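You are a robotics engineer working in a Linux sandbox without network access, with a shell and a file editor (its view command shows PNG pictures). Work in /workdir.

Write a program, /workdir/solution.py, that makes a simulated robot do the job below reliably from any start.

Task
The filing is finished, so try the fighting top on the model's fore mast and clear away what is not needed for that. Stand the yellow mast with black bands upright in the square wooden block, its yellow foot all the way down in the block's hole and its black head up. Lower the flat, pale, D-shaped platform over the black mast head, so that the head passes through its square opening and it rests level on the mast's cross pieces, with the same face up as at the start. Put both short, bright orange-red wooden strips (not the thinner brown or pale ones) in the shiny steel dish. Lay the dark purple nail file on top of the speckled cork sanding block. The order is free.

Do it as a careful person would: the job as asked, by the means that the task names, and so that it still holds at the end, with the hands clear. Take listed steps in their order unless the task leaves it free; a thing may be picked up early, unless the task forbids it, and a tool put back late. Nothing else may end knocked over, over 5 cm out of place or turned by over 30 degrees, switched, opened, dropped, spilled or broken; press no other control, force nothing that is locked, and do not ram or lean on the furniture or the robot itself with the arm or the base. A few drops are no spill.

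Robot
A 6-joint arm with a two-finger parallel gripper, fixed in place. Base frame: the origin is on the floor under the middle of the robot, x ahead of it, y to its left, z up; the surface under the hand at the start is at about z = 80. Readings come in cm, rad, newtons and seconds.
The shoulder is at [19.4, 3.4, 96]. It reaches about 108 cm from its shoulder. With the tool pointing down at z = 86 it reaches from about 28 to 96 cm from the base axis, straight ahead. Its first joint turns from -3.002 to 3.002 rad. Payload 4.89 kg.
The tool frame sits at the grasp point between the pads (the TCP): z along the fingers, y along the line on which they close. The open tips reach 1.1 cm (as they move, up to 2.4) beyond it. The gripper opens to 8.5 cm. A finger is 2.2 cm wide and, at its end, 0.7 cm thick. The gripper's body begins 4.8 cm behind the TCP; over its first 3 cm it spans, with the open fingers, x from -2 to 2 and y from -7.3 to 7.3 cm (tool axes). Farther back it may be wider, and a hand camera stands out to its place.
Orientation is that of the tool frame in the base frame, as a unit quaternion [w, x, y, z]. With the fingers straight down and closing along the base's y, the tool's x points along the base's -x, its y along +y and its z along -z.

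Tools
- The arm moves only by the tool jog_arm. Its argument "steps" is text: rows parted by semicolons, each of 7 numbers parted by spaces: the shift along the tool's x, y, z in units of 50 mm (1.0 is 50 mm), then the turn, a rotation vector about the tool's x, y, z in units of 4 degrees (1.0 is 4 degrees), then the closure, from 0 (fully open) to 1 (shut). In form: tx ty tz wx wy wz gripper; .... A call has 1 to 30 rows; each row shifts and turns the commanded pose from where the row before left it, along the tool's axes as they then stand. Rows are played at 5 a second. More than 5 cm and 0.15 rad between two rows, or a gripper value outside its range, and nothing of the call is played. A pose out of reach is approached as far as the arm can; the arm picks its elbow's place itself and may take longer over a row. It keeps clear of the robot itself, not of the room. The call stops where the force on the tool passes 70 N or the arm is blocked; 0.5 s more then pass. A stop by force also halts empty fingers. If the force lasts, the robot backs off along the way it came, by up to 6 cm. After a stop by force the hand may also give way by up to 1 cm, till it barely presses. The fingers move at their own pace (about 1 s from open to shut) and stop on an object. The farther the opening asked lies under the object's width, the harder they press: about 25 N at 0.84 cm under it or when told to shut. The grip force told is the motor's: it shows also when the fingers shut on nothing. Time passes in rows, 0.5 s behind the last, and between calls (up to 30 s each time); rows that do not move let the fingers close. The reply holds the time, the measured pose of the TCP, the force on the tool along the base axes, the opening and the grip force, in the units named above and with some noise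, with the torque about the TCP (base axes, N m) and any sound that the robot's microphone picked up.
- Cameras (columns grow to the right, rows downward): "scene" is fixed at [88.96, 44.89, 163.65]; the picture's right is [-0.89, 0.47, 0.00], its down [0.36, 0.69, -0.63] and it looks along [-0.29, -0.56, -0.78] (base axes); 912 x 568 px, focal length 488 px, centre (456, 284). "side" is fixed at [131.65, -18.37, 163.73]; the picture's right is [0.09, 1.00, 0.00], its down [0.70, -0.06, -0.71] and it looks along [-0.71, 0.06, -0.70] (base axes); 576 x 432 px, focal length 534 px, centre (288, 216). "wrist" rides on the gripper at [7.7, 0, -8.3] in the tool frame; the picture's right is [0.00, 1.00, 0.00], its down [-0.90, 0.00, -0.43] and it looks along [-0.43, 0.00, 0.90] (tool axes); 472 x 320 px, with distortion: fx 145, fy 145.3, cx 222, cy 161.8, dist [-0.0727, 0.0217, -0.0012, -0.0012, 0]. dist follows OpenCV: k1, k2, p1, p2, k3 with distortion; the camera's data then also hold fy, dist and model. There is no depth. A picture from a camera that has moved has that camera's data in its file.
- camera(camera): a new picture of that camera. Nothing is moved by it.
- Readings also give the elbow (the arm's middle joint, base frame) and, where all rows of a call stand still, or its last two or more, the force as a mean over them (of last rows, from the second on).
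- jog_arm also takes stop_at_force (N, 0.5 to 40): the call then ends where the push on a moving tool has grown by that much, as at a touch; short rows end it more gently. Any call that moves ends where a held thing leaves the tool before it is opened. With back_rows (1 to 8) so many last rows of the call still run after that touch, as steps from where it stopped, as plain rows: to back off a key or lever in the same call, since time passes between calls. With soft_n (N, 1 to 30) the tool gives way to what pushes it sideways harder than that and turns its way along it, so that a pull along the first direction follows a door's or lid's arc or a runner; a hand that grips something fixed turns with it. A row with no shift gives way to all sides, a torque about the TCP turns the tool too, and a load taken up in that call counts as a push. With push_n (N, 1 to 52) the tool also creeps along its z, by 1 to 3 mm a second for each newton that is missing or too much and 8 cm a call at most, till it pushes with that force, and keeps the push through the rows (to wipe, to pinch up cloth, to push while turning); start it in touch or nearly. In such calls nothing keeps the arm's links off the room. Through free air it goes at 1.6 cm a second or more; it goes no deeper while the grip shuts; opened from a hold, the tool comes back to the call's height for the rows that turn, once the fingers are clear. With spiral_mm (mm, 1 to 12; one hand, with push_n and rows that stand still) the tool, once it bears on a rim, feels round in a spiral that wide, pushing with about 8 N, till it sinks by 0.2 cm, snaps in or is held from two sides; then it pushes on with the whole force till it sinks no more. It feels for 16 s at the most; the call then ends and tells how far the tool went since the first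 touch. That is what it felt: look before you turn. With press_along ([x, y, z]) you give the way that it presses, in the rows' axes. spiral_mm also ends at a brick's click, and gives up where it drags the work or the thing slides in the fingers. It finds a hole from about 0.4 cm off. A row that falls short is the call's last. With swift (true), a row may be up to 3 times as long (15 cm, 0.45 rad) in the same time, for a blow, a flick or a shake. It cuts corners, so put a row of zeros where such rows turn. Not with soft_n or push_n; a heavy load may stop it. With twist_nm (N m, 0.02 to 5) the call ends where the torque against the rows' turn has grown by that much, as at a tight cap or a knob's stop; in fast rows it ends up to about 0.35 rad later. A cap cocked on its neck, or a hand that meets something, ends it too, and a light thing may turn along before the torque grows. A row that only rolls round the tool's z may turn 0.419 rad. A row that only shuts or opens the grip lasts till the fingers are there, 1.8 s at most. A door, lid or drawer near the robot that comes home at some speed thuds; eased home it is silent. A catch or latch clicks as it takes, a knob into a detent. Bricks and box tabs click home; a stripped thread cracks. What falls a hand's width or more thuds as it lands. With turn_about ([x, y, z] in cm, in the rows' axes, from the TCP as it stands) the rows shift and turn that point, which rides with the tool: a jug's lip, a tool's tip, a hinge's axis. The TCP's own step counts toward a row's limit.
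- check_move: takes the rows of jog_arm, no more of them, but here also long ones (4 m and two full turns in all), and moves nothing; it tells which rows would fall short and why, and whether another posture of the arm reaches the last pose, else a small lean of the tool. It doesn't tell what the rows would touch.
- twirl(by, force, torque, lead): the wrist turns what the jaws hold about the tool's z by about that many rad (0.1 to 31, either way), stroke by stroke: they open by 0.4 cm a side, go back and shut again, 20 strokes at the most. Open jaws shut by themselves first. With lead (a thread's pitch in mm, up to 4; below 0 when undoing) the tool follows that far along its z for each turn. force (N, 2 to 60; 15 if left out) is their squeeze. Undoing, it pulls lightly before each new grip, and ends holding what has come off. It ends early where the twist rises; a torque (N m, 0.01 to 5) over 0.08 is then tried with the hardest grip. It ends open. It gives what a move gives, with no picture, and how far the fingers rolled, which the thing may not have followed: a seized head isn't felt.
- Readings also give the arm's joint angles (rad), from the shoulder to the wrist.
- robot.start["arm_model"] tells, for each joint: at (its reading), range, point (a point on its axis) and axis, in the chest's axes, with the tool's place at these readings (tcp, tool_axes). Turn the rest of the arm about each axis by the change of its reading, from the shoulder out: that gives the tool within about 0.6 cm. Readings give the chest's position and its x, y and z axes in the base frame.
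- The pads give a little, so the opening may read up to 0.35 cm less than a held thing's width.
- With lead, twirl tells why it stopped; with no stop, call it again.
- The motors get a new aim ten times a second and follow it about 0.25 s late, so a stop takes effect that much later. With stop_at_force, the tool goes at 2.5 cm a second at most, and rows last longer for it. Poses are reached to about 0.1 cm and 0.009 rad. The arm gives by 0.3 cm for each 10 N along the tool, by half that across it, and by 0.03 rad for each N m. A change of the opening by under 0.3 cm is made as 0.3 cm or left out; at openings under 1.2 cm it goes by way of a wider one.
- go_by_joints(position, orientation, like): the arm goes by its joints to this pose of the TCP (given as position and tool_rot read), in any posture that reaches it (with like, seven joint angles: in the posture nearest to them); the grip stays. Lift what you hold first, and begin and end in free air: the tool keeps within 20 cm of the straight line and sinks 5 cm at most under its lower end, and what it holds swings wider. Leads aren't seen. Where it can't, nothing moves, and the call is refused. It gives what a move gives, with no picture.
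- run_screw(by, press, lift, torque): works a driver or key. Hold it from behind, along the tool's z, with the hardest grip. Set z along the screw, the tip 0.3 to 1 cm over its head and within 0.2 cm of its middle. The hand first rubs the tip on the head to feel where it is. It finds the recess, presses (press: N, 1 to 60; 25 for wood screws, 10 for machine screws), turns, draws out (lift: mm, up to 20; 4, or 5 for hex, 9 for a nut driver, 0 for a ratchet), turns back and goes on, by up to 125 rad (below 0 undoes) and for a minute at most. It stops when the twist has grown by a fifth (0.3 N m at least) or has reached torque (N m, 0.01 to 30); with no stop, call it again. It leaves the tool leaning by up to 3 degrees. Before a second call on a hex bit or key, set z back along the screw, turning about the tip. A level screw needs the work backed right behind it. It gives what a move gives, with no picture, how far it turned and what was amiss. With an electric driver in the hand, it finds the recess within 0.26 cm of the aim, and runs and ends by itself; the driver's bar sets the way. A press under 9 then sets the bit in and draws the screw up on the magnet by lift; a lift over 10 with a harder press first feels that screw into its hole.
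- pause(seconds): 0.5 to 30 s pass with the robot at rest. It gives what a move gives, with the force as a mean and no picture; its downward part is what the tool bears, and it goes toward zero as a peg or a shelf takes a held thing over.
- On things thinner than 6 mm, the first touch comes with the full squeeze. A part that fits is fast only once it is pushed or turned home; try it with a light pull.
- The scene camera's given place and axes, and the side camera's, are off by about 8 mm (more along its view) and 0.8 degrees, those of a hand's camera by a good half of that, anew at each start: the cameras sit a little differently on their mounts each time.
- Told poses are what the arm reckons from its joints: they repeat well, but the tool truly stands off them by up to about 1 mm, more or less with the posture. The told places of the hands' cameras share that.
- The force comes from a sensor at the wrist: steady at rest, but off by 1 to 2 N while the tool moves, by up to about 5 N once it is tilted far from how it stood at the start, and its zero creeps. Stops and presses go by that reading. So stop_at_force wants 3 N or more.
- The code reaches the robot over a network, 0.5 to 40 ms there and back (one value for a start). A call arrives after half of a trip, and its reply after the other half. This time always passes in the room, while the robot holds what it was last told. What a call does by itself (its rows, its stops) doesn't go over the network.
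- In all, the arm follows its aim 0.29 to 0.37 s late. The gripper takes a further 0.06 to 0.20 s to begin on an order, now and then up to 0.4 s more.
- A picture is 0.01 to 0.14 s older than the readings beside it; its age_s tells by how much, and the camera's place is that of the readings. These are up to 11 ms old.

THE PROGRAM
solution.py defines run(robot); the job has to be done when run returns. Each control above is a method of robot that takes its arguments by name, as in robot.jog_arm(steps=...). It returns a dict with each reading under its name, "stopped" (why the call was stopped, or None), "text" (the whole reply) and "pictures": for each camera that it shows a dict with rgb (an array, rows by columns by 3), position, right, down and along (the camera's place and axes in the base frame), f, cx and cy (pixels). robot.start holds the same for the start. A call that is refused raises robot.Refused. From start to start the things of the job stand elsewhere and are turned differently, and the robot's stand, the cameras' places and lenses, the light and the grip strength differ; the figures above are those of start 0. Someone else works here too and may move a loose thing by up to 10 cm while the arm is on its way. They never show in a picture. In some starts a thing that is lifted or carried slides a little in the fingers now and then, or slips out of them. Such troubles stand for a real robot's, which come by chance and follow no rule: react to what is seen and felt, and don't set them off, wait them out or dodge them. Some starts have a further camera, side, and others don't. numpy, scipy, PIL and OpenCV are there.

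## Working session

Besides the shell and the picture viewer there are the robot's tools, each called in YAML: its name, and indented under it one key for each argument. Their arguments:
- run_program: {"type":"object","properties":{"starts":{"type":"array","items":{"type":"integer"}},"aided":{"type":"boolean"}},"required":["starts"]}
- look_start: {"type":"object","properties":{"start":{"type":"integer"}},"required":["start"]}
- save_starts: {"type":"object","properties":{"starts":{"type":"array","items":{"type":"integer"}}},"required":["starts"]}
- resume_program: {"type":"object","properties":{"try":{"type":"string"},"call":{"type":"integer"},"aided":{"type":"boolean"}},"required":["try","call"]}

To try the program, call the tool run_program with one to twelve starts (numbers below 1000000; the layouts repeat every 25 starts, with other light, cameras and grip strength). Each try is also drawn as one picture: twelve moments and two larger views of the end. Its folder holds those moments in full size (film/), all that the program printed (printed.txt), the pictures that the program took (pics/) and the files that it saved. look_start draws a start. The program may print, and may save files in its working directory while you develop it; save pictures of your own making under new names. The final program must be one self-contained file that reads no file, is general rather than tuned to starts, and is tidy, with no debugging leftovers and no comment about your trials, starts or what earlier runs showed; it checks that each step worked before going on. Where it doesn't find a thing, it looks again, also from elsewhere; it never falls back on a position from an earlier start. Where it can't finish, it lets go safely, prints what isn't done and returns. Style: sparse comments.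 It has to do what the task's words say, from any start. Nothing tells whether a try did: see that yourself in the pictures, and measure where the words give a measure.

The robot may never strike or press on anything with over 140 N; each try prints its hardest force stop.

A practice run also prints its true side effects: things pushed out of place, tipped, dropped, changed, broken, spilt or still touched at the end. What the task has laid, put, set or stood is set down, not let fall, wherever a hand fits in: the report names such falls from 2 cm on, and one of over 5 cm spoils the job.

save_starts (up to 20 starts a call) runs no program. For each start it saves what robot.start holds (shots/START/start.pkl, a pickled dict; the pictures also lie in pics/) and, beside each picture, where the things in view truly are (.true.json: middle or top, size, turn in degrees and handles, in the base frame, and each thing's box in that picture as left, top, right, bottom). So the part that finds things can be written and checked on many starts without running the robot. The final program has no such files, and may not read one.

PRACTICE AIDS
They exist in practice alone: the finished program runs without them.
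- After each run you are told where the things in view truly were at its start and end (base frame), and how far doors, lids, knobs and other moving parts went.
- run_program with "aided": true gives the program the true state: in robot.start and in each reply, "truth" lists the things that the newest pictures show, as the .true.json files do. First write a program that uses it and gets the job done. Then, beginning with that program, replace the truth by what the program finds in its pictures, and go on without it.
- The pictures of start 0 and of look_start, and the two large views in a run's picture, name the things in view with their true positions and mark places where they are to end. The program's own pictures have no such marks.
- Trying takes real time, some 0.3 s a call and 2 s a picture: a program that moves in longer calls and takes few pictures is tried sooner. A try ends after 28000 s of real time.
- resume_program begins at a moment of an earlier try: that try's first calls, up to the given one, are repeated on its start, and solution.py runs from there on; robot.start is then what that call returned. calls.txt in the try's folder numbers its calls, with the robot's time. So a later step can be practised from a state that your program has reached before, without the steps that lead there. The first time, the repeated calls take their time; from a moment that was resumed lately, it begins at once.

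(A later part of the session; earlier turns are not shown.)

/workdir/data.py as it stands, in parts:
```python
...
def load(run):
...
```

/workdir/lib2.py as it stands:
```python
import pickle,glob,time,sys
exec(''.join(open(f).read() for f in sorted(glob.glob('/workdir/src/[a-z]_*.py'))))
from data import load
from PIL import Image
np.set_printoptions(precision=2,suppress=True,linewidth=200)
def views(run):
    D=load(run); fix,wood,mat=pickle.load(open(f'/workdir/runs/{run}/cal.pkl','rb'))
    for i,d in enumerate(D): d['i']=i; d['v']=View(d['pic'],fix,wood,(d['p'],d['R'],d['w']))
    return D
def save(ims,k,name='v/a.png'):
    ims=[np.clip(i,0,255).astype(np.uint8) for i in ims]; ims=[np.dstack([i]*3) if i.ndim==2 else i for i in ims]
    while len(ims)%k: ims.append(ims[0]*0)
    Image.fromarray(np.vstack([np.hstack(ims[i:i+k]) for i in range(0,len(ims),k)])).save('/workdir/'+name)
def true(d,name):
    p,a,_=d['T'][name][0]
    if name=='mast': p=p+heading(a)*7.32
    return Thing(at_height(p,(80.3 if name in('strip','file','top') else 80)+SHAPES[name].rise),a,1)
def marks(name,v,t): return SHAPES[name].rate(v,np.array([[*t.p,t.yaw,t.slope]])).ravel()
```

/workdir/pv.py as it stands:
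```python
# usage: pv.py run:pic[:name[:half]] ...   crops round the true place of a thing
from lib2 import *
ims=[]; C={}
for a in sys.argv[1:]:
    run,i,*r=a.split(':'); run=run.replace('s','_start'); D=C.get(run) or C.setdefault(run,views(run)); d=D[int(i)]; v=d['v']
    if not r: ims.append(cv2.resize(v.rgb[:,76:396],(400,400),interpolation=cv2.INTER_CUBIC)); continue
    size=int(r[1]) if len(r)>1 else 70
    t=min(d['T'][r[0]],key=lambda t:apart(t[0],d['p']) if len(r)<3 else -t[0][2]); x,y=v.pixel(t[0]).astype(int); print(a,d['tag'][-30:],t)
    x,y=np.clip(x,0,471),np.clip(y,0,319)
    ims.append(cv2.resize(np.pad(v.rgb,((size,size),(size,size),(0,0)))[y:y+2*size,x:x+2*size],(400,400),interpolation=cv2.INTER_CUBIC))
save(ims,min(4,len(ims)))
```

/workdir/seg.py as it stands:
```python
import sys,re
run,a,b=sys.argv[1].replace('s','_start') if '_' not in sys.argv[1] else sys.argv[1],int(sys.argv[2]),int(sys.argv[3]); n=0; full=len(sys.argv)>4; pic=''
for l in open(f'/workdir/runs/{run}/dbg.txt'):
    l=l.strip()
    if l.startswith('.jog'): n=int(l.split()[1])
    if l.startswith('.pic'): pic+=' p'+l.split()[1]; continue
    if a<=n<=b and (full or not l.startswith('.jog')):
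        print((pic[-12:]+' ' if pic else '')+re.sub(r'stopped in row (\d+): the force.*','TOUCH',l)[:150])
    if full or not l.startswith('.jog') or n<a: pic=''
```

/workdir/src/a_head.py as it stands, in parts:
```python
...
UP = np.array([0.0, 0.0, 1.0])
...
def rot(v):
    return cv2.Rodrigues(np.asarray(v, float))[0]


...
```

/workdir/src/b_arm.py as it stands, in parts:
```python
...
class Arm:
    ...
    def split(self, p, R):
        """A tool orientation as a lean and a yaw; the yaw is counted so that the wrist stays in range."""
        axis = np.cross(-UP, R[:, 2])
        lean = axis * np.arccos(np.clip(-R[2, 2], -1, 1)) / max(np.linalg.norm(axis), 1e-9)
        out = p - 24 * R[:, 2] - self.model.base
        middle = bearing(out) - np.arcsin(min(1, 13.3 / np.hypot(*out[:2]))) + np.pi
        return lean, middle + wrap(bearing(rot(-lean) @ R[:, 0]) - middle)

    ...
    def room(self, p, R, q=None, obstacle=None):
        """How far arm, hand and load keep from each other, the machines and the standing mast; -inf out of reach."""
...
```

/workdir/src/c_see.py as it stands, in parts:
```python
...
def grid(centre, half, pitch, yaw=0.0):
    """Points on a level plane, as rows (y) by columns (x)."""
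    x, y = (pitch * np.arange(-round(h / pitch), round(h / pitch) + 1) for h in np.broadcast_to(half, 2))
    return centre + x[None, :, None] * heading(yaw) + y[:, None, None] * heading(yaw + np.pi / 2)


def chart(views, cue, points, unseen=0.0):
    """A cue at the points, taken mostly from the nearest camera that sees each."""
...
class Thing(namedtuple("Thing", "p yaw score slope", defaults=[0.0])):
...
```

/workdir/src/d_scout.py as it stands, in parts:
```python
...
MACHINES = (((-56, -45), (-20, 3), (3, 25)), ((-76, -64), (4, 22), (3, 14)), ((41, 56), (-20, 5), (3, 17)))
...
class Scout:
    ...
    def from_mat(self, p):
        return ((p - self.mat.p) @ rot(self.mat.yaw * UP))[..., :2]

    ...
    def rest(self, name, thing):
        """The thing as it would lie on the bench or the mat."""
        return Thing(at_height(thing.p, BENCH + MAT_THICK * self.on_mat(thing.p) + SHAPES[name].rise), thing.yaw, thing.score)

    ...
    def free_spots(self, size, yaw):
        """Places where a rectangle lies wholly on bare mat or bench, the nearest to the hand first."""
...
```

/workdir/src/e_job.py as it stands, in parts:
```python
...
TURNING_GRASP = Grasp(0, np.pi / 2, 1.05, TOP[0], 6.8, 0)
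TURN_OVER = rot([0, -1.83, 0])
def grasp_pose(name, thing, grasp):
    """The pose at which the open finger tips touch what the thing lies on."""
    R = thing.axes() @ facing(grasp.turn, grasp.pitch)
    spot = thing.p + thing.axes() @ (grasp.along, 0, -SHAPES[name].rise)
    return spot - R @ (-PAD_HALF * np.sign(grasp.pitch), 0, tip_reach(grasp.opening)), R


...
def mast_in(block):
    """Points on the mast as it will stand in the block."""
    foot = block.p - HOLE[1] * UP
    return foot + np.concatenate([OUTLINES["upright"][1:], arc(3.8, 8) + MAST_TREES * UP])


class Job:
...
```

run_program:
  starts: [0,3,5,10,11,14]
  aided: true

```text
start 0: the program ran to its end; ended at 337 s after 188 calls; force stops 0; side effects: none; picture: runs/022_start0/film.png
truly, at the start (base frame, cm): fore mast middle [61.7, -4.8, 81.8], turned 45.0 degrees; mast block socket top [42.4, -28.3, 80.8], turned -135.0 degrees; fighting top middle [77.9, -46.0, 80.5], turned -72.0 degrees; mast crosstrees top [55.0, -11.5, 82.6], turned 45.0 degrees; notched trestletree middle [59.5, -48.6, 80.5], turned 111.0 degrees; parts dish top [24.3, -40.9, 81.0], turned -16.0 degrees; notched trestletree middle [64.4, -47.5, 80.5], turned -95.0 degrees; nail file middle [80.0, -23.5, 80.5], turned -57.0 degrees; sanding block middle [86.6, 16.2, 81.5], turned 33.0 degrees; drill switch middle [48.4, -70.0, 97.7], turned to -12.0 degrees (shut -12.0, open 12.0); steel parts dish middle [24.3, -40.9, 81.5], turned -16.0 degrees; drill feed lever middle [45.4, -76.2, 102.1], turned to -0.0 degrees (shut 0.0, open 60.0); cotton rag middle [38.3, -59.3, 80.1], its own corners [[36.8, -50.1, 80.1], [36.8, -50.2, 80.3], [47.2, -61.0, 80.2], [47.2, -60.8, 80.1]], 52% lying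 open; drill quill middle [49.5, -73.5, 95.1], slid to -0.0 (shut 0.0, open 3.0); mast holding block middle [42.4, -28.3, 82.1], turned -135.0 degrees; drill chuck middle [49.5, -73.5, 89.9], turned to 0.0 degrees (shut 0.0, open 360.0)
truly, at the end (base frame, cm): fore mast middle [42.4, -28.3, 95.5], turned -135.0 degrees; mast block socket top [42.4, -28.3, 80.8], turned -135.0 degrees; fighting top middle [42.1, -28.3, 105.2], turned 45.0 degrees; mast crosstrees top [42.4, -28.3, 105.0], turned -135.0 degrees; notched trestletree middle [23.1, -41.2, 81.1], turned 110.0 degrees; parts dish top [24.3, -40.9, 81.0], turned -16.0 degrees; notched trestletree middle [25.4, -40.5, 81.1], turned -69.0 degrees; nail file middle [86.7, 16.5, 83.2], turned 31.0 degrees; sanding block middle [86.6, 16.2, 81.5], turned 33.0 degrees; mast holding block middle [42.4, -28.3, 82.1], turned -135.0 degrees; steel parts dish middle [24.3, -40.9, 81.5], turned -16.0 degrees; walnut batten middle [69.2, -28.5, 80.4], turned -174.0 degrees; empty zip bag middle [69.1, -36.5, 80.4], its own corners [[72.8, -29.6, 80.4], [60.7, -35.3, 80.4], [64.6, -43.7, 80.4], [76.8, -37.9, 80.4]], 100% lying open; drill switch middle [48.4, -70.0, 97.7], turned to -12.0 degrees (shut -12.0, open 12.0)
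truly, parts that move: drill switch turns from -12 (shut) to 12 (open) degrees: -12 at the start, -12 to -12 on the way, -12 at the end; drill feed lever turns from 0 (shut) to 60 (open) degrees: -0 at the start, -0 to -0 on the way, -0 at the end; drill quill slides from 0 (shut) to 30 (open) mm: -0 at the start, -0 to -0 on the way, -0 at the end; drill chuck turns from 0 (shut) to 360 (open) degrees: 0 at the start, 0 to 0 on the way, 0 at the end; serving bobbin slides from 0 (shut) to 130 (open) mm: 0 at the start, 0 to 0 on the way, 0 at the end; serving lay shaft turns from 0 (shut) to 360 (open) degrees: -0 at the start, -0 to -0 on the way, -0 at the end
Done.

start 3: the program ran to its end; ended at 313 s after 170 calls; force stops 0; side effects: none; picture: runs/022_start3/film.png
truly, at the start (base frame, cm): fore mast middle [61.7, -11.9, 81.8], turned 45.0 degrees; mast block socket top [42.4, -35.4, 80.8], turned -135.0 degrees; fighting top middle [76.2, -34.2, 80.5], turned -131.0 degrees; mast crosstrees top [55.0, -18.6, 82.6], turned 45.0 degrees; notched trestletree middle [59.5, -57.4, 80.5], turned -141.0 degrees; parts dish top [18.6, -59.2, 81.0], turned -68.0 degrees; notched trestletree middle [72.0, -52.5, 80.5], turned -128.0 degrees; nail file middle [79.9, -30.6, 80.5], turned -57.0 degrees; sanding block middle [82.5, 11.8, 81.5], turned -160.0 degrees
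truly, at the end (base frame, cm): fore mast middle [42.5, -35.4, 95.5], turned -135.0 degrees; mast block socket top [42.4, -35.4, 80.8], turned -135.0 degrees; fighting top middle [42.5, -35.2, 105.2], turned -135.0 degrees; mast crosstrees top [42.5, -35.4, 105.0], turned -135.0 degrees; notched trestletree middle [20.0, -58.8, 81.1], turned 100.0 degrees; parts dish top [18.6, -59.2, 81.0], turned -68.0 degrees; notched trestletree middle [17.5, -59.2, 81.1], turned -80.0 degrees; nail file middle [83.0, 12.1, 83.2], turned 19.0 degrees; sanding block middle [82.5, 11.8, 81.5], turned -160.0 degrees; mast holding block middle [42.4, -35.4, 82.1], turned -135.0 degrees; walnut batten middle [69.2, -35.6, 80.4], turned -174.0 degrees; drill switch middle [48.4, -77.1, 97.7], turned to -12.0 degrees (shut -12.0, open 12.0); empty zip bag middle [69.1, -43.5, 80.4], its own corners [[72.8, -36.7, 80.4], [60.7, -42.4, 80.4], [64.6, -50.8, 80.4], [76.8, -45.0, 80.4]], 100% lying open
truly, parts that move: drill switch turns from -12 (shut) to 12 (open) degrees: -12 at the start, -12 to -12 on the way, -12 at the end; drill quill slides from 0 (shut) to 30 (open) mm: -0 at the start, -0 to -0 on the way, -0 at the end; drill feed lever turns from 0 (shut) to 60 (open) degrees: -0 at the start, -0 to -0 on the way, -0 at the end; drill chuck turns from 0 (shut) to 360 (open) degrees: 0 at the start, 0 to 0 on the way, 0 at the end; serving crank turns from 0 (shut) to 360 (open) degrees: -0 at the start, -0 to -0 on the way, -0 at the end; serving lay shaft turns from 0 (shut) to 360 (open) degrees: -0 at the start, -0 to -0 on the way, -0 at the end; serving bobbin slides from 0 (shut) to 130 (open) mm: 0 at the start, 0 to 0 on the way, 0 at the end; vice knob turns from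 0 (shut) to 2160 (open) degrees: 0 at the start, 0 to 0 on the way, 0 at the end
Done.

start 5: the program ran to its end; ended at 2062 s after 1142 calls; force stops 0; side effects: none; picture: runs/022_start5/film.png
truly, at the start (base frame, cm): fore mast middle [68.7, -4.8, 81.8], turned 45.0 degrees; mast block socket top [49.5, -28.3, 80.8], turned -135.0 degrees; fighting top middle [83.3, -27.1, 80.5], turned -131.0 degrees; mast crosstrees top [62.1, -11.5, 82.6], turned 45.0 degrees; notched trestletree middle [71.9, -52.2, 80.5], turned -84.0 degrees; parts dish top [27.6, -35.6, 81.0], turned 56.0 degrees; notched trestletree middle [71.1, -26.7, 80.5], turned 82.0 degrees; nail file middle [87.0, -23.5, 80.5], turned -57.0 degrees; sanding block middle [80.7, 20.0, 81.5], turned -139.0 degrees
truly, at the end (base frame, cm): fore mast middle [49.5, -28.1, 95.6], turned -135.0 degrees; mast block socket top [49.6, -28.2, 80.8], turned -135.0 degrees; fighting top middle [69.6, -49.3, 80.5], turned -149.0 degrees; mast crosstrees top [49.5, -28.1, 105.0], turned -135.0 degrees; notched trestletree middle [28.4, -34.9, 81.1], turned -60.0 degrees; parts dish top [27.6, -35.6, 81.0], turned 56.0 degrees; notched trestletree middle [26.6, -36.1, 81.1], turned 120.0 degrees; nail file middle [80.8, 20.5, 83.2], turned 40.0 degrees; sanding block middle [80.7, 20.0, 81.5], turned -139.0 degrees; crosstree middle [92.3, -34.5, 80.4], turned -95.0 degrees; cutting mat middle [87.3, -37.8, 80.1], turned -135.0 degrees; black bottle cap middle [89.4, -22.2, 80.7], turned -135.0 degrees; walnut batten middle [76.3, -28.5, 80.4], turned -174.0 degrees; paper scrap middle [91.5, -21.0, 80.4], its own corners [[90.5, -18.4, 80.3], [87.5, -22.0, 80.3],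 [93.5, -24.5, 80.4], [94.3, -20.9, 80.6]], 100% lying open; empty zip bag middle [76.1, -36.5, 80.4], its own corners [[79.9, -29.6, 80.4], [67.7, -35.3, 80.4], [71.7, -43.7, 80.4], [83.9, -37.9, 80.4]], 100% lying open; abrasive paper middle [98.6, -27.7, 80.8], its own corners [[100.2, -22.1, 81.1], [93.7, -24.5, 81.2], [100.9, -32.7, 81.3], [104.7, -30.1, 80.3]], 95% lying open
truly, parts that move: drill switch turns from -12 (shut) to 12 (open) degrees: -12 at the start, -12 to -12 on the way, -12 at the end; drill quill slides from 0 (shut) to 30 (open) mm: -0 at the start, -0 to -0 on the way, -0 at the end; drill chuck turns from 0 (shut) to 360 (open) degrees: 0 at the start, 0 to 0 on the way, 0 at the end
Not done: fit the platform on the mast (no room for the arm)

start 10: the program ran to its end; ended at 430 s after 244 calls; force stops 0; side effects: none; picture: runs/022_start10/film.png
truly, at the start (base frame, cm): fore mast middle [65.2, -1.3, 81.8], turned 45.0 degrees; mast block socket top [46.0, -24.7, 80.8], turned -135.0 degrees; fighting top middle [83.2, -38.9, 80.5], turned 170.0 degrees; mast crosstrees top [58.5, -7.9, 82.6], turned 45.0 degrees; notched trestletree middle [62.2, -44.9, 80.5], turned 27.0 degrees; parts dish top [21.0, -42.2, 81.0], turned 110.0 degrees; notched trestletree middle [71.4, -17.4, 80.5], turned 11.0 degrees; nail file middle [83.5, -20.0, 80.5], turned -57.0 degrees; sanding block middle [93.1, 21.5, 81.5], turned 77.0 degrees; mast holding block middle [46.0, -24.7, 82.1], turned -135.0 degrees; pin vice middle [82.2, -12.7, 81.0], turned -67.0 degrees; walnut batten middle [72.7, -25.0, 80.4], turned -174.0 degrees; glue tube middle [85.2, -13.6, 80.7], turned 174.0 degrees; black bottle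 cap middle [85.9, -18.6, 80.7], turned -135.0 degrees; empty zip bag middle [72.6, -32.9, 80.4], its own corners [[76.4, -26.0, 80.4], [64.2, -31.8, 80.4], [68.1, -40.1, 80.4], [80.3, -34.4, 80.4]], 100% lying open; paper scrap middle [87.9, -17.4, 80.4], its own corners [[87.0, -14.8, 80.3], [83.9, -18.5, 80.3], [89.9, -20.9, 80.4], [90.8, -17.3, 80.6]], 100% lying open
truly, at the end (base frame, cm): fore mast middle [46.0, -24.7, 95.5], turned -135.0 degrees; mast block socket top [46.0, -24.7, 80.8], turned -135.0 degrees; fighting top middle [46.2, -24.7, 105.2], turned -134.0 degrees; mast crosstrees top [46.0, -24.7, 105.0], turned -135.0 degrees; notched trestletree middle [22.2, -41.8, 81.1], turned -70.0 degrees; parts dish top [21.0, -42.2, 81.0], turned 110.0 degrees; notched trestletree middle [20.0, -42.7, 81.1], turned -70.0 degrees; nail file middle [92.9, 21.3, 83.2], turned -103.0 degrees; sanding block middle [93.1, 21.5, 81.5], turned 77.0 degrees; mast holding block middle [46.0, -24.7, 82.1], turned -135.0 degrees; walnut batten middle [72.7, -25.0, 80.4], turned -174.0 degrees; empty zip bag middle [72.6, -32.9, 80.4], its own corners [[76.4, -26.0, 80.4], [64.2, -31.8, 80.4], [68.1, -40.1, 80.4], [80.3, -34.4, 80.4]], 100% lying open; drill switch middle [51.9, -66.5, 97.7], turned to -12.0 degrees (shut -12.0, open 12.0)
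truly, parts that move: drill switch turns from -12 (shut) to 12 (open) degrees: -12 at the start, -12 to -12 on the way, -12 at the end; drill quill slides from 0 (shut) to 30 (open) mm: -0 at the start, -0 to -0 on the way, -0 at the end; drill feed lever turns from 0 (shut) to 60 (open) degrees: -0 at the start, -0 to -0 on the way, -0 at the end; drill chuck turns from 0 (shut) to 360 (open) degrees: 0 at the start, 0 to 0 on the way, 0 at the end; serving lay shaft turns from 0 (shut) to 360 (open) degrees: -0 at the start, -0 to -0 on the way, -0 at the end; serving crank turns from 0 (shut) to 360 (open) degrees: -0 at the start, -0 to -0 on the way, -0 at the end; vice knob turns from 0 (shut) to 2160 (open) degrees: 0 at the start, 0 to 0 on the way, 0 at the end; serving bobbin slides from 0 (shut) to 130 (open) mm: 0 at the start, 0 to 0 on the way, 0 at the end
Done.

start 11: the program ran to its end; ended at 3120 s after 1697 calls; force stops 0; side effects: none; picture: runs/022_start11/film.png
truly, at the start (base frame, cm): fore mast middle [65.2, -1.3, 81.8], turned 45.0 degrees; mast block socket top [46.0, -24.7, 80.8], turned -135.0 degrees; fighting top middle [79.8, -23.5, 80.5], turned -131.0 degrees; mast crosstrees top [58.5, -7.9, 82.6], turned 45.0 degrees; notched trestletree middle [85.3, -38.2, 80.5], turned -120.0 degrees; parts dish top [19.0, -40.1, 81.0], turned -89.0 degrees; notched trestletree middle [69.5, -45.6, 80.5], turned 9.0 degrees; nail file middle [83.5, -20.0, 80.5], turned -57.0 degrees; sanding block middle [89.4, 23.8, 81.5], turned -160.0 degrees; mast holding block middle [46.0, -24.7, 82.1], turned -135.0 degrees; walnut batten middle [72.7, -25.0, 80.4], turned -174.0 degrees; pin vice middle [82.2,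 -12.7, 81.0], turned -67.0 degrees; glue tube cap middle [85.4, -11.7, 81.0], turned 174.0 degrees; glue tube middle [85.2, -13.6, 80.7], turned 174.0 degrees
truly, at the end (base frame, cm): fore mast middle [61.1, -23.7, 83.7], turned 1.0 degrees; mast block socket top [46.0, -24.7, 80.8], turned -135.0 degrees; fighting top middle [82.2, -21.3, 80.6], turned 34.0 degrees; mast crosstrees top [70.6, -23.6, 82.8], turned 1.0 degrees; notched trestletree middle [17.8, -40.3, 81.1], turned 109.0 degrees; parts dish top [19.0, -40.1, 81.0], turned -89.0 degrees; notched trestletree middle [69.6, -46.2, 80.5], turned 7.0 degrees; nail file middle [89.6, 24.0, 83.2], turned -161.0 degrees; sanding block middle [89.5, 23.8, 81.5], turned -160.0 degrees; crosstree middle [88.8, -30.9, 80.4], turned -95.0 degrees; cutting mat middle [83.8, -34.3, 80.1], turned -135.0 degrees; abrasive paper middle [95.0, -24.1, 80.8], its own corners [[96.7, -18.6, 81.1], [90.2, -20.9, 81.2], [97.3, -29.2, 81.3], [101.1, -26.6, 80.3]], 95% lying open; black bottle cap middle [85.8, -18.6, 80.7], turned -135.0 degrees; short walnut batten middle [91.8, -39.4, 80.4], turned -127.0 degrees; narrow lime strip middle [91.2, -18.3, 80.4], turned 106.0 degrees; paper scrap middle [87.9, -17.4, 80.4], its own corners [[87.0, -14.8, 80.3], [83.9, -18.5, 80.3], [89.9, -20.9, 80.4], [90.8, -17.3, 80.6]], 100% lying open
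truly, parts that move: drill switch turns from -12 (shut) to 12 (open) degrees: -12 at the start, -12 to -12 on the way, -12 at the end; drill quill slides from 0 (shut) to 30 (open) mm: -0 at the start, -0 to -0 on the way, -0 at the end; drill feed lever turns from 0 (shut) to 60 (open) degrees: -0 at the start, -0 to -0 on the way, -0 at the end; drill chuck turns from 0 (shut) to 360 (open) degrees: 0 at the start, 0 to 0 on the way, 0 at the end; serving lay shaft turns from 0 (shut) to 360 (open) degrees: -0 at the start, -0 to -0 on the way, -0 at the end; serving crank turns from 0 (shut) to 360 (open) degrees: -0 at the start, -0 to -0 on the way, -0 at the end; serving bobbin slides from 0 (shut) to 130 (open) mm: 0 at the start, 0 to 0 on the way, 0 at the end; vice knob turns from 0 (shut) to 2160 (open) degrees: 0 at the start, 0 to 0 on the way, 0 at the end
Not done: put both strips in the dish (the orange strip was not found)
Not done: stand the mast in its block (the mast was not found)
Not done: fit the platform on the mast (no room for the arm)

start 14: the program ran to its end; ended at 334 s after 182 calls; force stops 0; side effects: none; picture: runs/022_start14/film.png
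truly, at the start (base frame, cm): fore mast middle [58.1, -1.3, 81.8], turned 45.0 degrees; mast block socket top [38.9, -24.7, 80.8], turned -135.0 degrees; fighting top middle [74.8, -43.3, 80.5], turned -70.0 degrees; mast crosstrees top [51.4, -8.0, 82.6], turned 45.0 degrees; notched trestletree middle [58.8, -48.2, 80.5], turned -42.0 degrees; parts dish top [18.5, -49.2, 81.0], turned 16.0 degrees; notched trestletree middle [70.9, -24.0, 80.5], turned 125.0 degrees; nail file middle [76.4, -20.0, 80.5], turned -57.0 degrees; sanding block middle [77.8, 8.5, 81.5], turned 1.0 degrees; mast holding block middle [38.9, -24.7, 82.1], turned -135.0 degrees; empty zip bag middle [65.5, -32.9, 80.4], its own corners [[69.3, -26.0, 80.4], [57.1, -31.8, 80.4], [61.1, -40.1, 80.4], [73.2, -34.4, 80.4]], 100% lying open; walnut batten middle [65.7, -25.0, 80.4], turned -174.0 degrees; drill switch middle [44.8, -66.5, 97.7], turned to -12.0 degrees (shut -12.0, open 12.0); cotton rag middle [34.8, -55.7, 80.1], its own corners [[33.3, -46.5, 80.1], [33.2, -46.7, 80.3], [43.6, -57.5, 80.2], [43.7, -57.3, 80.1]], 52% lying open; cutting mat middle [76.7, -34.3, 80.1], turned -135.0 degrees; drill quill middle [46.0, -70.0, 95.1], slid to -0.0 (shut 0.0, open 3.0)
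truly, at the end (base frame, cm): fore mast middle [38.9, -24.7, 95.5], turned -135.0 degrees; mast block socket top [38.9, -24.7, 80.8], turned -135.0 degrees; fighting top middle [38.9, -24.6, 105.2], turned -135.0 degrees; mast crosstrees top [38.9, -24.7, 105.0], turned -135.0 degrees; notched trestletree middle [19.3, -48.4, 81.1], turned -50.0 degrees; parts dish top [18.5, -49.2, 81.0], turned 16.0 degrees; notched trestletree middle [17.6, -50.2, 81.1], turned 150.0 degrees; nail file middle [77.7, 8.5, 83.2], turned 0.0 degrees; sanding block middle [77.8, 8.5, 81.5], turned 1.0 degrees; mast holding block middle [38.9, -24.7, 82.1], turned -135.0 degrees; walnut batten middle [65.7, -25.0, 80.4], turned -174.0 degrees; empty zip bag middle [65.5, -32.9, 80.4], its own corners [[69.3, -26.0, 80.4], [57.1, -31.8, 80.4], [61.1, -40.1, 80.4], [73.2, -34.4, 80.4]], 100% lying open; drill switch middle [44.8, -66.5, 97.7], turned to -12.0 degrees (shut -12.0, open 12.0)
truly, parts that move: drill switch turns from -12 (shut) to 12 (open) degrees: -12 at the start, -12 to -12 on the way, -12 at the end; drill quill slides from 0 (shut) to 30 (open) mm: -0 at the start, -0 to -0 on the way, -0 at the end; drill feed lever turns from 0 (shut) to 60 (open) degrees: -0 at the start, -0 to -0 on the way, -0 at the end; drill chuck turns from 0 (shut) to 360 (open) degrees: 0 at the start, 0 to 0 on the way, 0 at the end; serving lay shaft turns from 0 (shut) to 360 (open) degrees: -0 at the start, -0 to -0 on the way, -0 at the end; serving crank turns from 0 (shut) to 360 (open) degrees: -0 at the start, -0 to -0 on the way, -0 at the end; serving bobbin slides from 0 (shut) to 130 (open) mm: 0 at the start, 0 to 0 on the way, 0 at the end
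Done.
```

```bash
cd /workdir && N=22 python3 -W ignore notable.py 022 | cut -c1-150
```

```text
022_start0 END t 336.6 calls 188 cpu 20 cal 0.013 probes 1 park 1 Fmax 4 low {'confcork': 0.73, 'insptop': 0.66}
     #105 [park #105] > park  #105 t190
022_start3 END t 313.3 calls 170 cpu 19 cal 0.010 probes 1 park 0 Fmax 4 low {'confcork': 0.7}
022_start5 END t 2062.3 calls 1142 cpu 47 cal 0.011 probes 8 park 24 Fmax 8 low {'confcork': 0.63}
     #46 [sweep #41] = inspect strip None
     #109 [park #109] > park  #109 t199
     #186 [grip top] ~FORCED top [54.17, -32.83, 116.55]
     #188 [grip top] !! find_head Dropped it slipped out of the fingers
     #192 [fit_top #190] ~MOVED top [ 56.6 -38.5  80.5] -140.0 180
     #215 [park #215] > park  #215 t387
     #215 [put_back #215] > put_back  #215 t387
     #220 [put_back #215] !! park Blocked no free place for the platform
     #220 [put_back #220] > put_back  #220 t396
     #220 [draw_top_clear #220] > draw_top_clear  #220 t396
     #229 [draw #230] > draw  #230 t415
     #260 [park #260] > park  #260 t477
     #260 [put_back #260] > put_back  #260 t477
     #265 [put_back #260] !! park Blocked no free place for the platform
     #265 [put_back #265] > put_back  #265 t486
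     #265 [draw_top_clear #265] > draw_top_clear  #265 t486
     #274 [draw #275] > draw  #275 t505
     #304 [park #304] > park  #304 t566
     #304 [put_back #304] > put_back  #304 t566
     #309 [put_back #304] !! park Blocked no free place for the platform
     #309 [put_back #309] > put_back  #309 t575
     #309 [draw_top_clear #309] > draw_top_clear  #309 t575
022_start10 END t 429.9 calls 244 cpu 21 cal 0.009 probes 2 park 1 Fmax 4 low {'inspstrip': 0.7}
     #32 [grip strip] !! clear_strip Dropped it slipped out of the fingers
     #49 [grip strip] !! clear_strip Dropped it slipped out of the fingers
     #74 [set_down #67] ~MOVED strip [ 20.  -42.7  81.1] -70.0 0
     #80 [sweep #75] = inspect strip None
     #94 [grip strip] !! clear_strip Dropped it slipped out of the fingers
     #97 [grip strip] ~MOVED strip [ 55.8 -44.6  80.5] 11.0 0
     #119 [set_down #112] ~MOVED strip [ 22.2 -41.8  81.1] -70.0 0
     #160 [park #160] > park  #160 t284
022_start11 END t 3119.7 calls 1697 cpu 124 cal 0.013 probes 1 park 18 Fmax 5 low {'confpale': 0.38}
     #31 [grip strip] !! pick Dropped it slipped out of the fingers
     #56 [set_down #49] ~MOVED strip [ 17.8 -40.3  81.1] 109.0 0
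     #60 [sweep #57] !! inspect Blocked no room for the arm
     #74 [grip strip] !! clear_strip Dropped it slipped out of the fingers
     #77 [grip strip] ~MOVED strip [ 69.6 -46.2  80.5] 7.0 90
     #95 [grip pale] !! grip Trouble the fingers missed the orange strip
     #111 [clear_strip #99] = inspect strip None
     #115 [sweep #112] !! inspect Blocked no room for the arm
     #121 [sweep #112] = inspect strip None
     #131 [sweep #122] !! inspect Blocked no room for the arm
     #133 [sweep #122] = inspect strip None
     #135 [sweep #122] !! inspect Blocked no room for the arm
     #157 [sweep #136] !! inspect Blocked no room for the arm
     #157 [sweep #136] !! inspect Blocked no room for the arm
     #157 [sweep #136] !! inspect Blocked no room for the arm
     #163 [sweep #136] = inspect strip None
     #163 [sweep #136] !! clear_strip Missing the orange strip was not found
     #179 [clear_strip #167] = inspect strip None
     #179 [sweep #180] !! inspect Blocked no room for the arm
     #179 [sweep #180] !! inspect Blocked no room for the arm
     #189 [sweep #180] !! inspect Blocked no room for the arm
     #191 [sweep #180] !! inspect Blocked no room for the arm
022_start14 END t 334.3 calls 182 cpu 19 cal 0.009 probes 4 park 0 Fmax 5 low {'inspstrip': 0.74}
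     #46 [sweep #41] = inspect strip None
```

```bash
cd /workdir && python3 seg.py 022s11 72 112 f | cut -c1-150; grep -n -E "stand_mast|~FORCED|MOVED (mast|top)|Dropped" runs/022_start11/dbg.txt | head -30 | cut -c1-140
```

```text
.jog 72 2  t 144.9 [69.22, -45.83, 82.71] F [-0.2, 1.2, 3.2] w 0.48
.jog 73 2  t 146.0 [69.21, -45.85, 85.59] F [-0.4, 1.1, -0.9] w 0.48
.jog 74 19  t 147.5 [64.77, -45.33, 89.92] F [-0.2, 0.5, 0.2] w 0.0 stopped in row 5: the held thing left the tool; the commanded pose is
!! clear_strip Dropped it slipped out of the fingers
.jog 75 5  t 149.2 [64.77, -45.29, 93.96] F [-0.4, 0.7, -0.3] w 0.0
.jog 76 1  t 151.3 [64.77, -45.29, 93.96] F [0.0, 0.7, -0.1] w 8.52
.jog 77 15  t 155.0 [18.86, -40.18, 93.89] F [0.5, 0.2, -0.2] w 8.52
 p20 ~MOVED strip [ 69.6 -46.2  80.5] 7.0 90
= inspect dish ([ 18.85 -40.15  82.9 ] 0.0 s0.91 ERR [-0.15 -0.05] -1.0, )
= count_strips  1
= strips_cleared  False
> clear_strip  #78 t155
.jog 79 16  t 159.0 [69.36, -45.66, 91.53] F [-0.3, 1.2, 0.0] w 8.52
 p21 .jog 81 21  t 164.2 [69.33, -45.67, 91.54] F [-0.5, 1.4, -0.3] w 8.52
 p22 .jog 83 30  t 171.1 [69.32, -45.68, 91.54] F [-0.2, 0.8, -0.8] w 8.52
.jog 84 8  t 173.4 [69.31, -45.68, 91.54] F [0.0, 0.9, 0.0] w 8.52
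 p23 = find_fallen_strip strip (pale strip, [ 70.53 -38.72  80.55] 27.7 s0.70 ERR [4.3  6.19] 20.7, )
> pick pale strip #85 t173
= choose_grasp pale strip Grasp[-1.6   0.   -0.3   0.5   1.7   0.84]
> grip pale strip #85 t173
.jog 86 1  t 175.5 [69.31, -45.68, 91.54] F [0.2, 1.0, -0.3] w 1.72
.jog 87 7  t 177.6 [68.83, -39.57, 87.97] F [0.1, 1.2, 0.2] w 1.72
.jog 88 6 4 t 179.5 [68.84, -39.58, 85.44] F [-1.0, 0.7, 0.3] w 1.72
 p24 = confirm pale strip [ 70.82 -38.77  80.55] 23.4 s0.38 ERR [4.07 6.34] 16.4
.jog 90 2  t 180.6 [69.09, -39.52, 85.48] F [-0.8, 1.1, 0.9] w 1.72
.jog 91 6 4.0 t 182.5 [69.02, -39.55, 83.6] F [0.2, 0.9, 0.2] w 1.72
.jog 92 16 3.0 t 184.7 [69.06, -39.5, 82.99] F [-0.1, 0.9, 0.0] w 1.72 TOUCH
.jog 93 2  t 185.8 [69.07, -39.51, 82.98] F [0.1, 0.5, 2.6] w 1.72
.jog 94 2  t 187.7 [69.08, -39.5, 82.97] F [0.8, 0.7, 2.0] w 0.0
.jog 95 1  t 189.3 [69.1, -39.52, 82.99] F [0.3, -0.7, 2.9] w 1.68
!! grip Trouble the fingers missed the orange strip
.jog 96 5  t 191.0 [69.08, -39.46, 86.87] F [0.1, 0.7, -0.6] w 1.68
.jog 97 1  t 192.9 [69.08, -39.46, 86.88] F [-0.1, 1.1, -1.0] w 8.48
.jog 98 18  t 197.2 [18.82, -40.09, 93.91] F [0.5, 1.0, 0.2] w 8.48
 p25 = inspect dish ([ 18.88 -40.15  82.9 ] 0.0 s0.92 ERR [-0.12 -0.05] -1.0, )
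= count_strips  1
= strips_cleared  False
> clear_strip  #99 t197
.jog 100 16  t 201.2 [69.36, -45.65, 91.5] F [-0.3, 1.0, 0.9] w 8.48
 p26 .jog 102 21  t 206.3 [69.34, -45.66, 91.5] F [-0.2, 0.2, 0.5] w 8.48
 p27 .jog 104 30  t 213.2 [69.33, -45.66, 91.5] F [-0.6, 0.8, 0.2] w 8.48
.jog 105 8  t 215.5 [69.32, -45.66, 91.5] F [-0.4, 1.5, -0.8] w 8.48
 p28 = find_fallen_strip strip None
.jog 107 21  t 220.6 [69.31, -45.67, 91.51] F [0.6, 1.5, 0.3] w 8.48
 p29 .jog 109 6  t 222.6 [70.67, -57.17, 91.54] F [-0.5, 1.5, -0.8] w 8.48
 p30 .jog 111 6  t 224.7 [79.42, -54.21, 91.04] F [-0.7, 0.0, -0.2] w 8.48
 p31 = inspect strip None
> sweep  #112 t225
= sweep  ()
= leads strip [ 85. -38.] 0.74 | [ 69. -46.] 0.52 | [108.  -2.] 0.49 | [109. -57.] 0.30 | [ 86. -79.] 0.30
55: !! pick Dropped it slipped out of the fingers
125:!! clear_strip Dropped it slipped out of the fingers
377:> stand_mast  #246 t453
456:  ~MOVED mast [ 45.9 -24.6  95.6] -135.0 0
487:  ~FORCED top [55.61, -17.06, 110.67]
489: !! find_head Dropped it slipped out of the fingers
497:  ~MOVED top [ 63.  -15.8  80.2] 15.0 0
517:!! fit_top Dropped it slipped out of the fingers
525:  ~MOVED top [ 61.9 -15.1  80.2] 15.0 0
568:  ~FORCED top [50.76, -19.94, 116.23]
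570: !! find_head Dropped it slipped out of the fingers
580:  ~MOVED top [ 60.2 -14.1  80.2] -13.0 0
609: !! set_down Dropped it slipped out of the fingers
618:  ~MOVED mast [ 61.1 -23.7  83.7] 1.0 96
619:  ~MOVED top [ 82.3 -20.9  80.6] 47.0 178
947:> stand_mast  #620 t1148
1021:!! stand_mast Missing the mast was not found
1037:> stand_mast  #687 t1281
1116:!! stand_mast Missing the mast was not found
1223:  !! pick Dropped it slipped out of the fingers
1816:> stand_mast  #1230 t2288
1896:!! stand_mast Missing the mast was not found
1912:> stand_mast  #1303 t2422
1987:!! stand_mast Missing the mast was not found
2097:   !! put_back Dropped it slipped out of the fingers
2105:  ~MOVED top [ 82.  -20.6  80.6] 39.0 178
```

```bash
cd /workdir && sed -n 560,625p runs/022_start11/dbg.txt | cut -c1-150; python3 -W ignore pv.py 022s11:21:strip:60 022s11:22:strip:60 022s11:23:strip:60 022s11:23 022s11:26:strip:60 022s11:27:strip:60 022s11:28:strip:60 022s11:24
```

```text
  ~held top err [-0.11  0.03 -0.09] tilt 0 yaw 45.0
  .jog 359 2  t 658.3 [49.62, -20.98, 116.16] F [-0.8, 1.3, -0.7] w 7.4 
  .pic 112
  ~held top err [-0.07 -0.   -0.11] tilt 0 yaw 45.0
 = find_head  None
!! fit_top Trouble the mast's head can't be made out
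.jog 361 5  t 660.0 [49.66, -21.01, 120.18] F [-0.6, 0.8, -1.1] w 7.4 
> fit_top  #361 t660
  ~FORCED top [50.76, -19.94, 116.23]
  .jog 363 5  t 664.2 [50.76, -19.94, 116.23] F [-0.1, 0.8, -0.4] w 0.0 the held thing left the tool
 !! find_head Dropped it slipped out of the fingers
.jog 364 5  t 665.9 [50.74, -19.93, 120.21] F [-0.6, 0.1, -1.7] w 0.0 
> put_back  #364 t666
.jog 365 1  t 668.0 [50.74, -19.93, 120.21] F [-0.8, -0.1, -1.5] w 8.52 
= top_fitted  False
> fit_top  #365 t668
 = top_on_mast  None
  .jog 366 30  t 674.8 [50.85, -15.18, 90.62] F [0.1, 0.6, 0.2] w 8.48 
  .jog 367 5  t 676.5 [50.23, -17.14, 90.7] F [0.2, 1.0, 0.1] w 8.48 
  .pic 113
  ~MOVED top [ 60.2 -14.1  80.2] -13.0 0
  .jog 369 7  t 678.8 [60.19, -14.13, 98.18] F [-0.1, 0.3, -0.4] w 8.48 
  .pic 114
 = inspect top ([ 60.13 -14.23  80.2 ] 347.5 s0.87 ERR [-0.04 -0.14] 0.5, )
 = rim_shows  True
 > pick top #370 t679
  = choose_grasp top Grasp[0.   4.71 0.7  5.7  6.8  1.4 ]
  > grip top #370 t679
   .jog 371 1  t 680.2 [60.19, -14.14, 98.19] F [-0.2, 0.6, -0.3] w 6.8 
   .jog 372 30  t 687.0 [60.13, -13.97, 89.47] F [-0.3, 0.0, -0.2] w 6.8 
   .jog 373 2  t 688.0 [60.15, -13.98, 86.97] F [-0.4, -0.3, -0.2] w 6.8 
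   .jog 374 6 4 t 689.9 [60.15, -13.96, 84.47] F [-0.6, 0.0, -0.5] w 6.8 
    .pic 115
   = confirm top [ 60.13 -14.19  80.2 ] 347.8 s0.94 ERR [-0.05 -0.1 ] 0.8
   .jog 376 2  t 691.0 [60.13, -13.96, 84.47] F [-0.5, 0.1, -0.8] w 6.8 
   .jog 377 6 4.0 t 692.9 [60.13, -13.98, 82.6] F [-1.2, 0.3, -0.4] w 6.8 
   .jog 378 16 3.0 t 695.2 [60.14, -13.99, 81.98] F [0.0, 0.0, 1.4] w 6.8 stopped in row 9: the force on the tool changed by as much as was aske
   .jog 379 2  t 696.3 [60.1, -13.98, 82.17] F [-0.6, 0.1, -0.5] w 6.8 
   .jog 380 2  t 697.8 [60.14, -13.94, 82.22] F [-1.6, -0.3, 3.3] w 5.64 
  .jog 381 2  t 698.9 [60.12, -13.97, 85.14] F [0.3, 0.2, -0.9] w 5.64 
  .jog 382 30  t 705.7 [51.66, -27.04, 117.67] F [1.1, 2.6, -0.9] w 5.64 
  .jog 383 6  t 707.6 [50.16, -29.27, 116.52] F [1.3, 2.6, -1.3] w 5.64 
  .pic 116
  ~held top err [-0.07  0.07 -0.05] tilt 1 yaw -136.0
 = find_head  [ 46.15 -25.17 109.8 ] 0.0 s0.83 ERR [ 0.05 -0.37] -45.0
 .jog 385 6  t 709.5 [46.18, -25.23, 114.49] F [1.1, 1.2, -0.2] w 5.64 
 > set_down  #385 t710
  .jog 386 2  t 710.6 [46.18, -25.22, 114.49] F [1.1, 1.1, -0.2] w 5.64 
  .jog 387 18 4.0 t 713.4 [46.19, -25.22, 109.9] F [0.7, 2.3, -1.0] w 3.25 stopped in row 13: the held thing left the tool; the commanded pose is
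 !! set_down Dropped it slipped out of the fingers
.jog 388 5  t 715.1 [46.19, -25.22, 113.91] F [-0.3, 1.6, -1.8] w 0.88 
.jog 389 1  t 717.0 [46.19, -25.23, 113.91] F [-0.3, 1.4, -1.4] w 8.52 
~SOUND ['heard: thud']
= top_fitted  False
> fit_top  #389 t717
  .jog 390 1  t 717.8 [46.19, -25.23, 113.91] F [-0.5, 1.4, -1.5] w 8.52 
  .jog 391 10  t 720.5 [49.14, -27.0, 116.8] F [-0.2, 1.1, -0.7] w 8.52 
  .pic 117
  ~MOVED mast [ 61.1 -23.7  83.7] 1.0 96
  ~MOVED top [ 82.3 -20.9  80.6] 47.0 178
  .jog 393 2  t 721.7 [45.78, -24.9, 116.78] F [0.6, 0.3, -0.3] w 8.52 
  .pic 118
 = top_on_mast  None
  .jog 395 20  t 726.5 [46.23, -36.83, 93.93] F [0.6, 2.3, -0.4] w 8.52 
  .pic 119
 = inspect top None
022s11:21:strip:60 _strip/find_fallen_strip strip (array([ 69.6, -46.2,  80.5]), np.float64(0.12217304763960307), 90)
022s11:22:strip:60 _strip/find_fallen_strip strip (array([ 69.6, -46.2,  80.5]), np.float64(0.12217304763960307), 90)
022s11:23:strip:60 _strip/find_fallen_strip strip (array([ 69.6, -46.2,  80.5]), np.float64(0.12217304763960307), 90)
022s11:26:strip:60 _strip/find_fallen_strip strip (array([ 69.6, -46.2,  80.5]), np.float64(0.12217304763960307), 90)
022s11:27:strip:60 _strip/find_fallen_strip strip (array([ 69.6, -46.2,  80.5]), np.float64(0.12217304763960307), 90)
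022s11:28:strip:60 _strip/find_fallen_strip strip (array([ 69.6, -46.2,  80.5]), np.float64(0.12217304763960307), 90)
```

View /workdir/v/a.png

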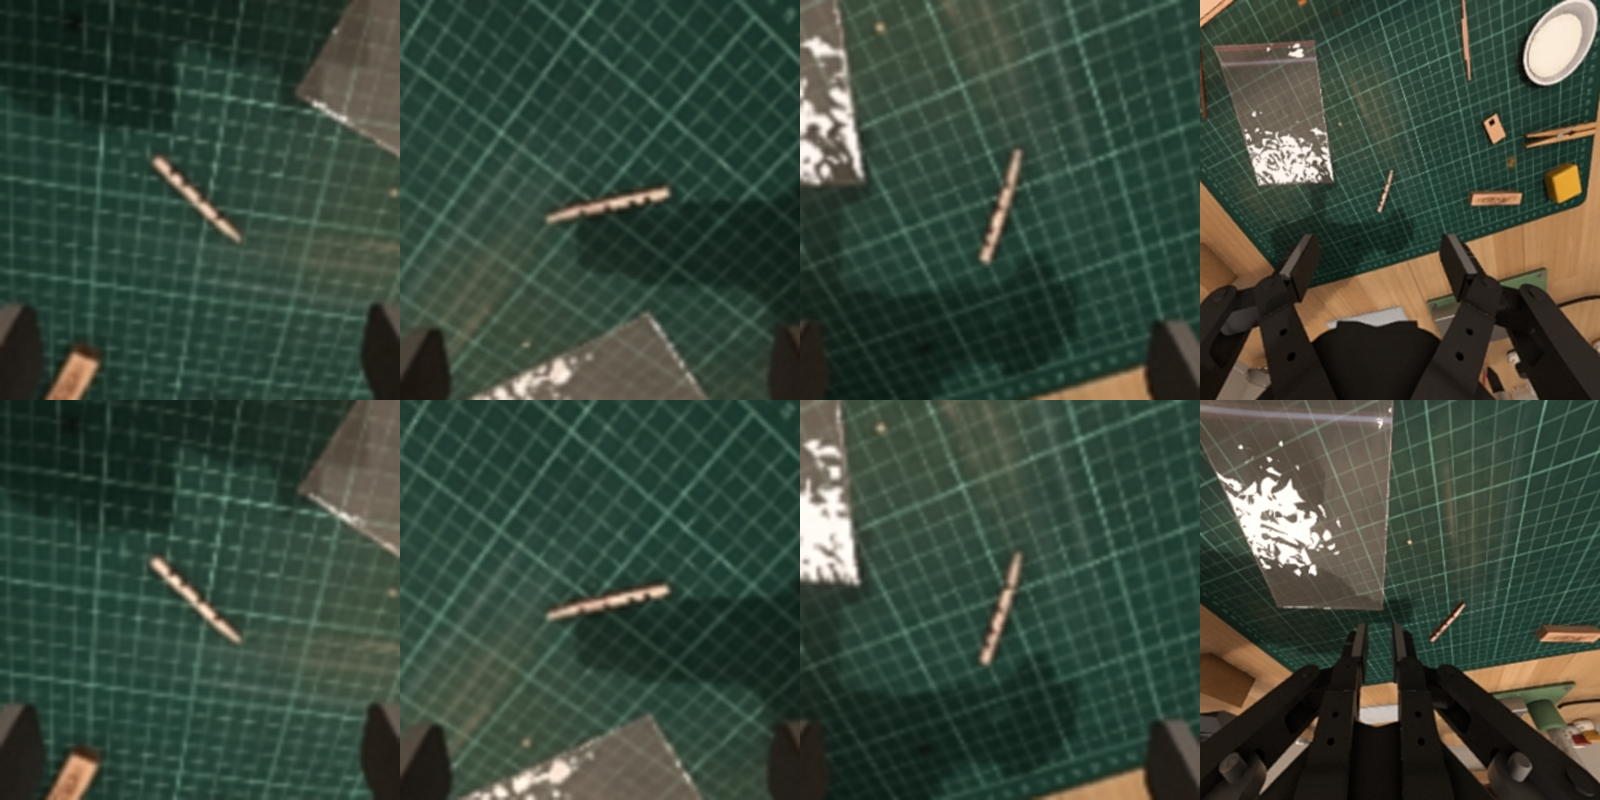

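```bash
cd /workdir && ls shots | head -30 | tr '\n' ' '; cat data.py; python3 seg.py 022s5 190 232 | cut -c1-130; grep -n "\.pic" runs/022_start5/dbg.txt | awk -F: '{print $1": "$2}' | sed -n 58,70p | tr '\n' ' '
```

```text
0 1 10 11 12 13 14 2 3 4 5 6 7 8 9 import pickle,numpy as np,glob,os
from scipy.spatial.transform import Rotation
NAMES={'fore mast':'mast','mast block socket':'block','fighting top':'top','notched trestletree':'strip','nail file':'file','sanding block':'cork','parts dish':'dish','mast crosstrees':'cross'}
def load(run):
    L=pickle.load(open(f'runs/{run}/log.pkl','rb')); out=[]; T={}
    for tag,cam,o,last in L:
        new={}
        for t in o.get('truth',[]):
            if t['name'] in NAMES: new.setdefault(NAMES[t['name']],[]).append((np.array(t.get('centre',t.get('top')),float),np.radians(t['yaw']),t.get('tilt')))
        for n,ts in new.items():
            if len(ts)>=len(T.get(n,[])): T[n]=ts
            else:
                k=np.argmin([np.linalg.norm(ts[0][0]-q[0]) for q in T[n]]); T[n]=list(T[n]); T[n][k]=ts[0]
        out.append(dict(tag=tag,cam=cam,pic=o['pictures'][cam],T=dict(T),seen=new,truth=o.get('truth'),last=last,p=np.array(last['position']),R=Rotation.from_quat(np.roll(last['tool_rot'],-1)).as_matrix(),w=last['grip_width']))
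    for k in range(len(out)-2,-1,-1):
        for n,ts in out[k+1]['T'].items():
            if len(ts)>len(out[k]['T'].get(n,[])): out[k]['T'][n]=ts
    return out
RUNS=['006_start1','006_start7']+[f'008_start{s}' for s in range(2,7)]
= top_fitted  False
> fit_top  #190 t340
= top_on_mast  None
 p37 ~MOVED top [ 56.6 -38.5  80.5] -140.0 180
 p38 = inspect top ([ 56.74 -38.5   80.5 ] 219.4 s0.95 ERR [-0.11  0.09] -0.6, )
= rim_shows  False
> turn_top_over  #195 t353
> sweep  #195 t353
 p41 p42 p43 = sweep  (, , , )
> pick top #205 t371
= choose_grasp top Grasp[0.   4.71 0.7  5.7  6.8  1.4 ]
> grip top #205 t371
 p44 = confirm top [ 56.74 -38.5   80.5 ] 219.8 s1.00 ERR [-0.11  0.09] -0.2
> park  #215 t387
> put_back  #215 t387
!! park Blocked no free place for the platform
> put_back  #220 t396
> draw_top_clear  #220 t396
> sweep  #220 t396
 p47 p48 p49 = sweep  (, , , )
> draw  #230 t415
415:    .pic 57 417:    .pic 58 419:    .pic 59 421:    .pic 60 423:    .pic 61 437:   .pic 62 444:    .pic 63 446:    .pic 64 448:    .pic 65 450:    .pic 66 452:    .pic 67 460:      .pic 68 480:    .pic 69 
```

```bash
cd /workdir && cat >> lib2.py <<'E'
class Fake:
    Refused=RuntimeError
    def __init__(s,start): s.start=start
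def job_of(run,D):
    n=int(run.split('start')[1])%25
    job=Job(Fake(pickle.load(open(f'/workdir/shots/{n}/start.pkl','rb'))))
    s=job.scout; s.fix,s.wood,mat=pickle.load(open(f'/workdir/runs/{run}/cal.pkl','rb')); s.mat=Thing(*mat)
    boxes = [list(itertools.product(*(np.linspace(*span, 5) for span in box))) for box in MACHINES]
    job.arm.machines = s.mat.p + np.concatenate(boxes) @ rot(s.mat.yaw * UP).T
    s.first_views=[d['v'] for d in D if d['tag'] in('sweep','') and d['i']<12]
    return job
E
cat > t54.py <<'E'
from lib2 import *
run='022_start5'; D=views(run); job=job_of(run,D); s=job.scout; arm=job.arm
s.views=[D[i]['v'] for i in range(39,44)]; print([D[i]['tag'][-12:] for i in range(39,44)])
block=Thing(np.array([49.5,-28.3,84.2]),np.radians(-135),1); arm.obstacle=mast_in(block)
pts=grid(s.mat.p,60,0.25,s.mat.yaw); bare=chart(s.views,'bare',pts); im=np.dstack([bare*160]*3)
for size,col in (((10,16),(0,0,255)),((9,24),(0,255,0)),((10,30),(255,0,0))):
  for k in range(4):
    yaw=s.mat.yaw+k*np.pi/2; n=m=0
    for spot in s.free_spots(size,yaw):
        top=s.rest('top',Thing(spot,yaw,1)); p,R=grasp_pose('top',top,TURNING_GRASP); n+=1
        if min(arm.room(p, R), arm.room(p + 4 * UP, R @ TURN_OVER))>=6:
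            m+=1; x,y=(s.from_mat(spot)+60)*4; cv2.circle(im,(int(x),int(y)),2,col,-1)
    print(size,k,n,m)
x,y=(s.from_mat(block.p)+60)*4; cv2.circle(im,(int(x),int(y)),6,(255,255,0),-1)
x,y=(s.from_mat(arm.model.base)+60)*4; cv2.circle(im,(int(x),int(y)),6,(255,0,255),-1)
save([im],1)
E
python3 -W ignore t54.py
```

```text
['p_over/sweep', 'p_over/sweep', 'p_over/sweep', 'p_over/sweep', 'p_over/sweep']
(10, 16) 0 70 0
(10, 16) 1 118 0
(10, 16) 2 78 8
(10, 16) 3 122 2
(9, 24) 0 4 0
(9, 24) 1 83 0
(9, 24) 2 4 0
(9, 24) 3 86 2
(10, 30) 0 0 0
(10, 30) 1 38 0
(10, 30) 2 0 0
(10, 30) 3 43 0
```

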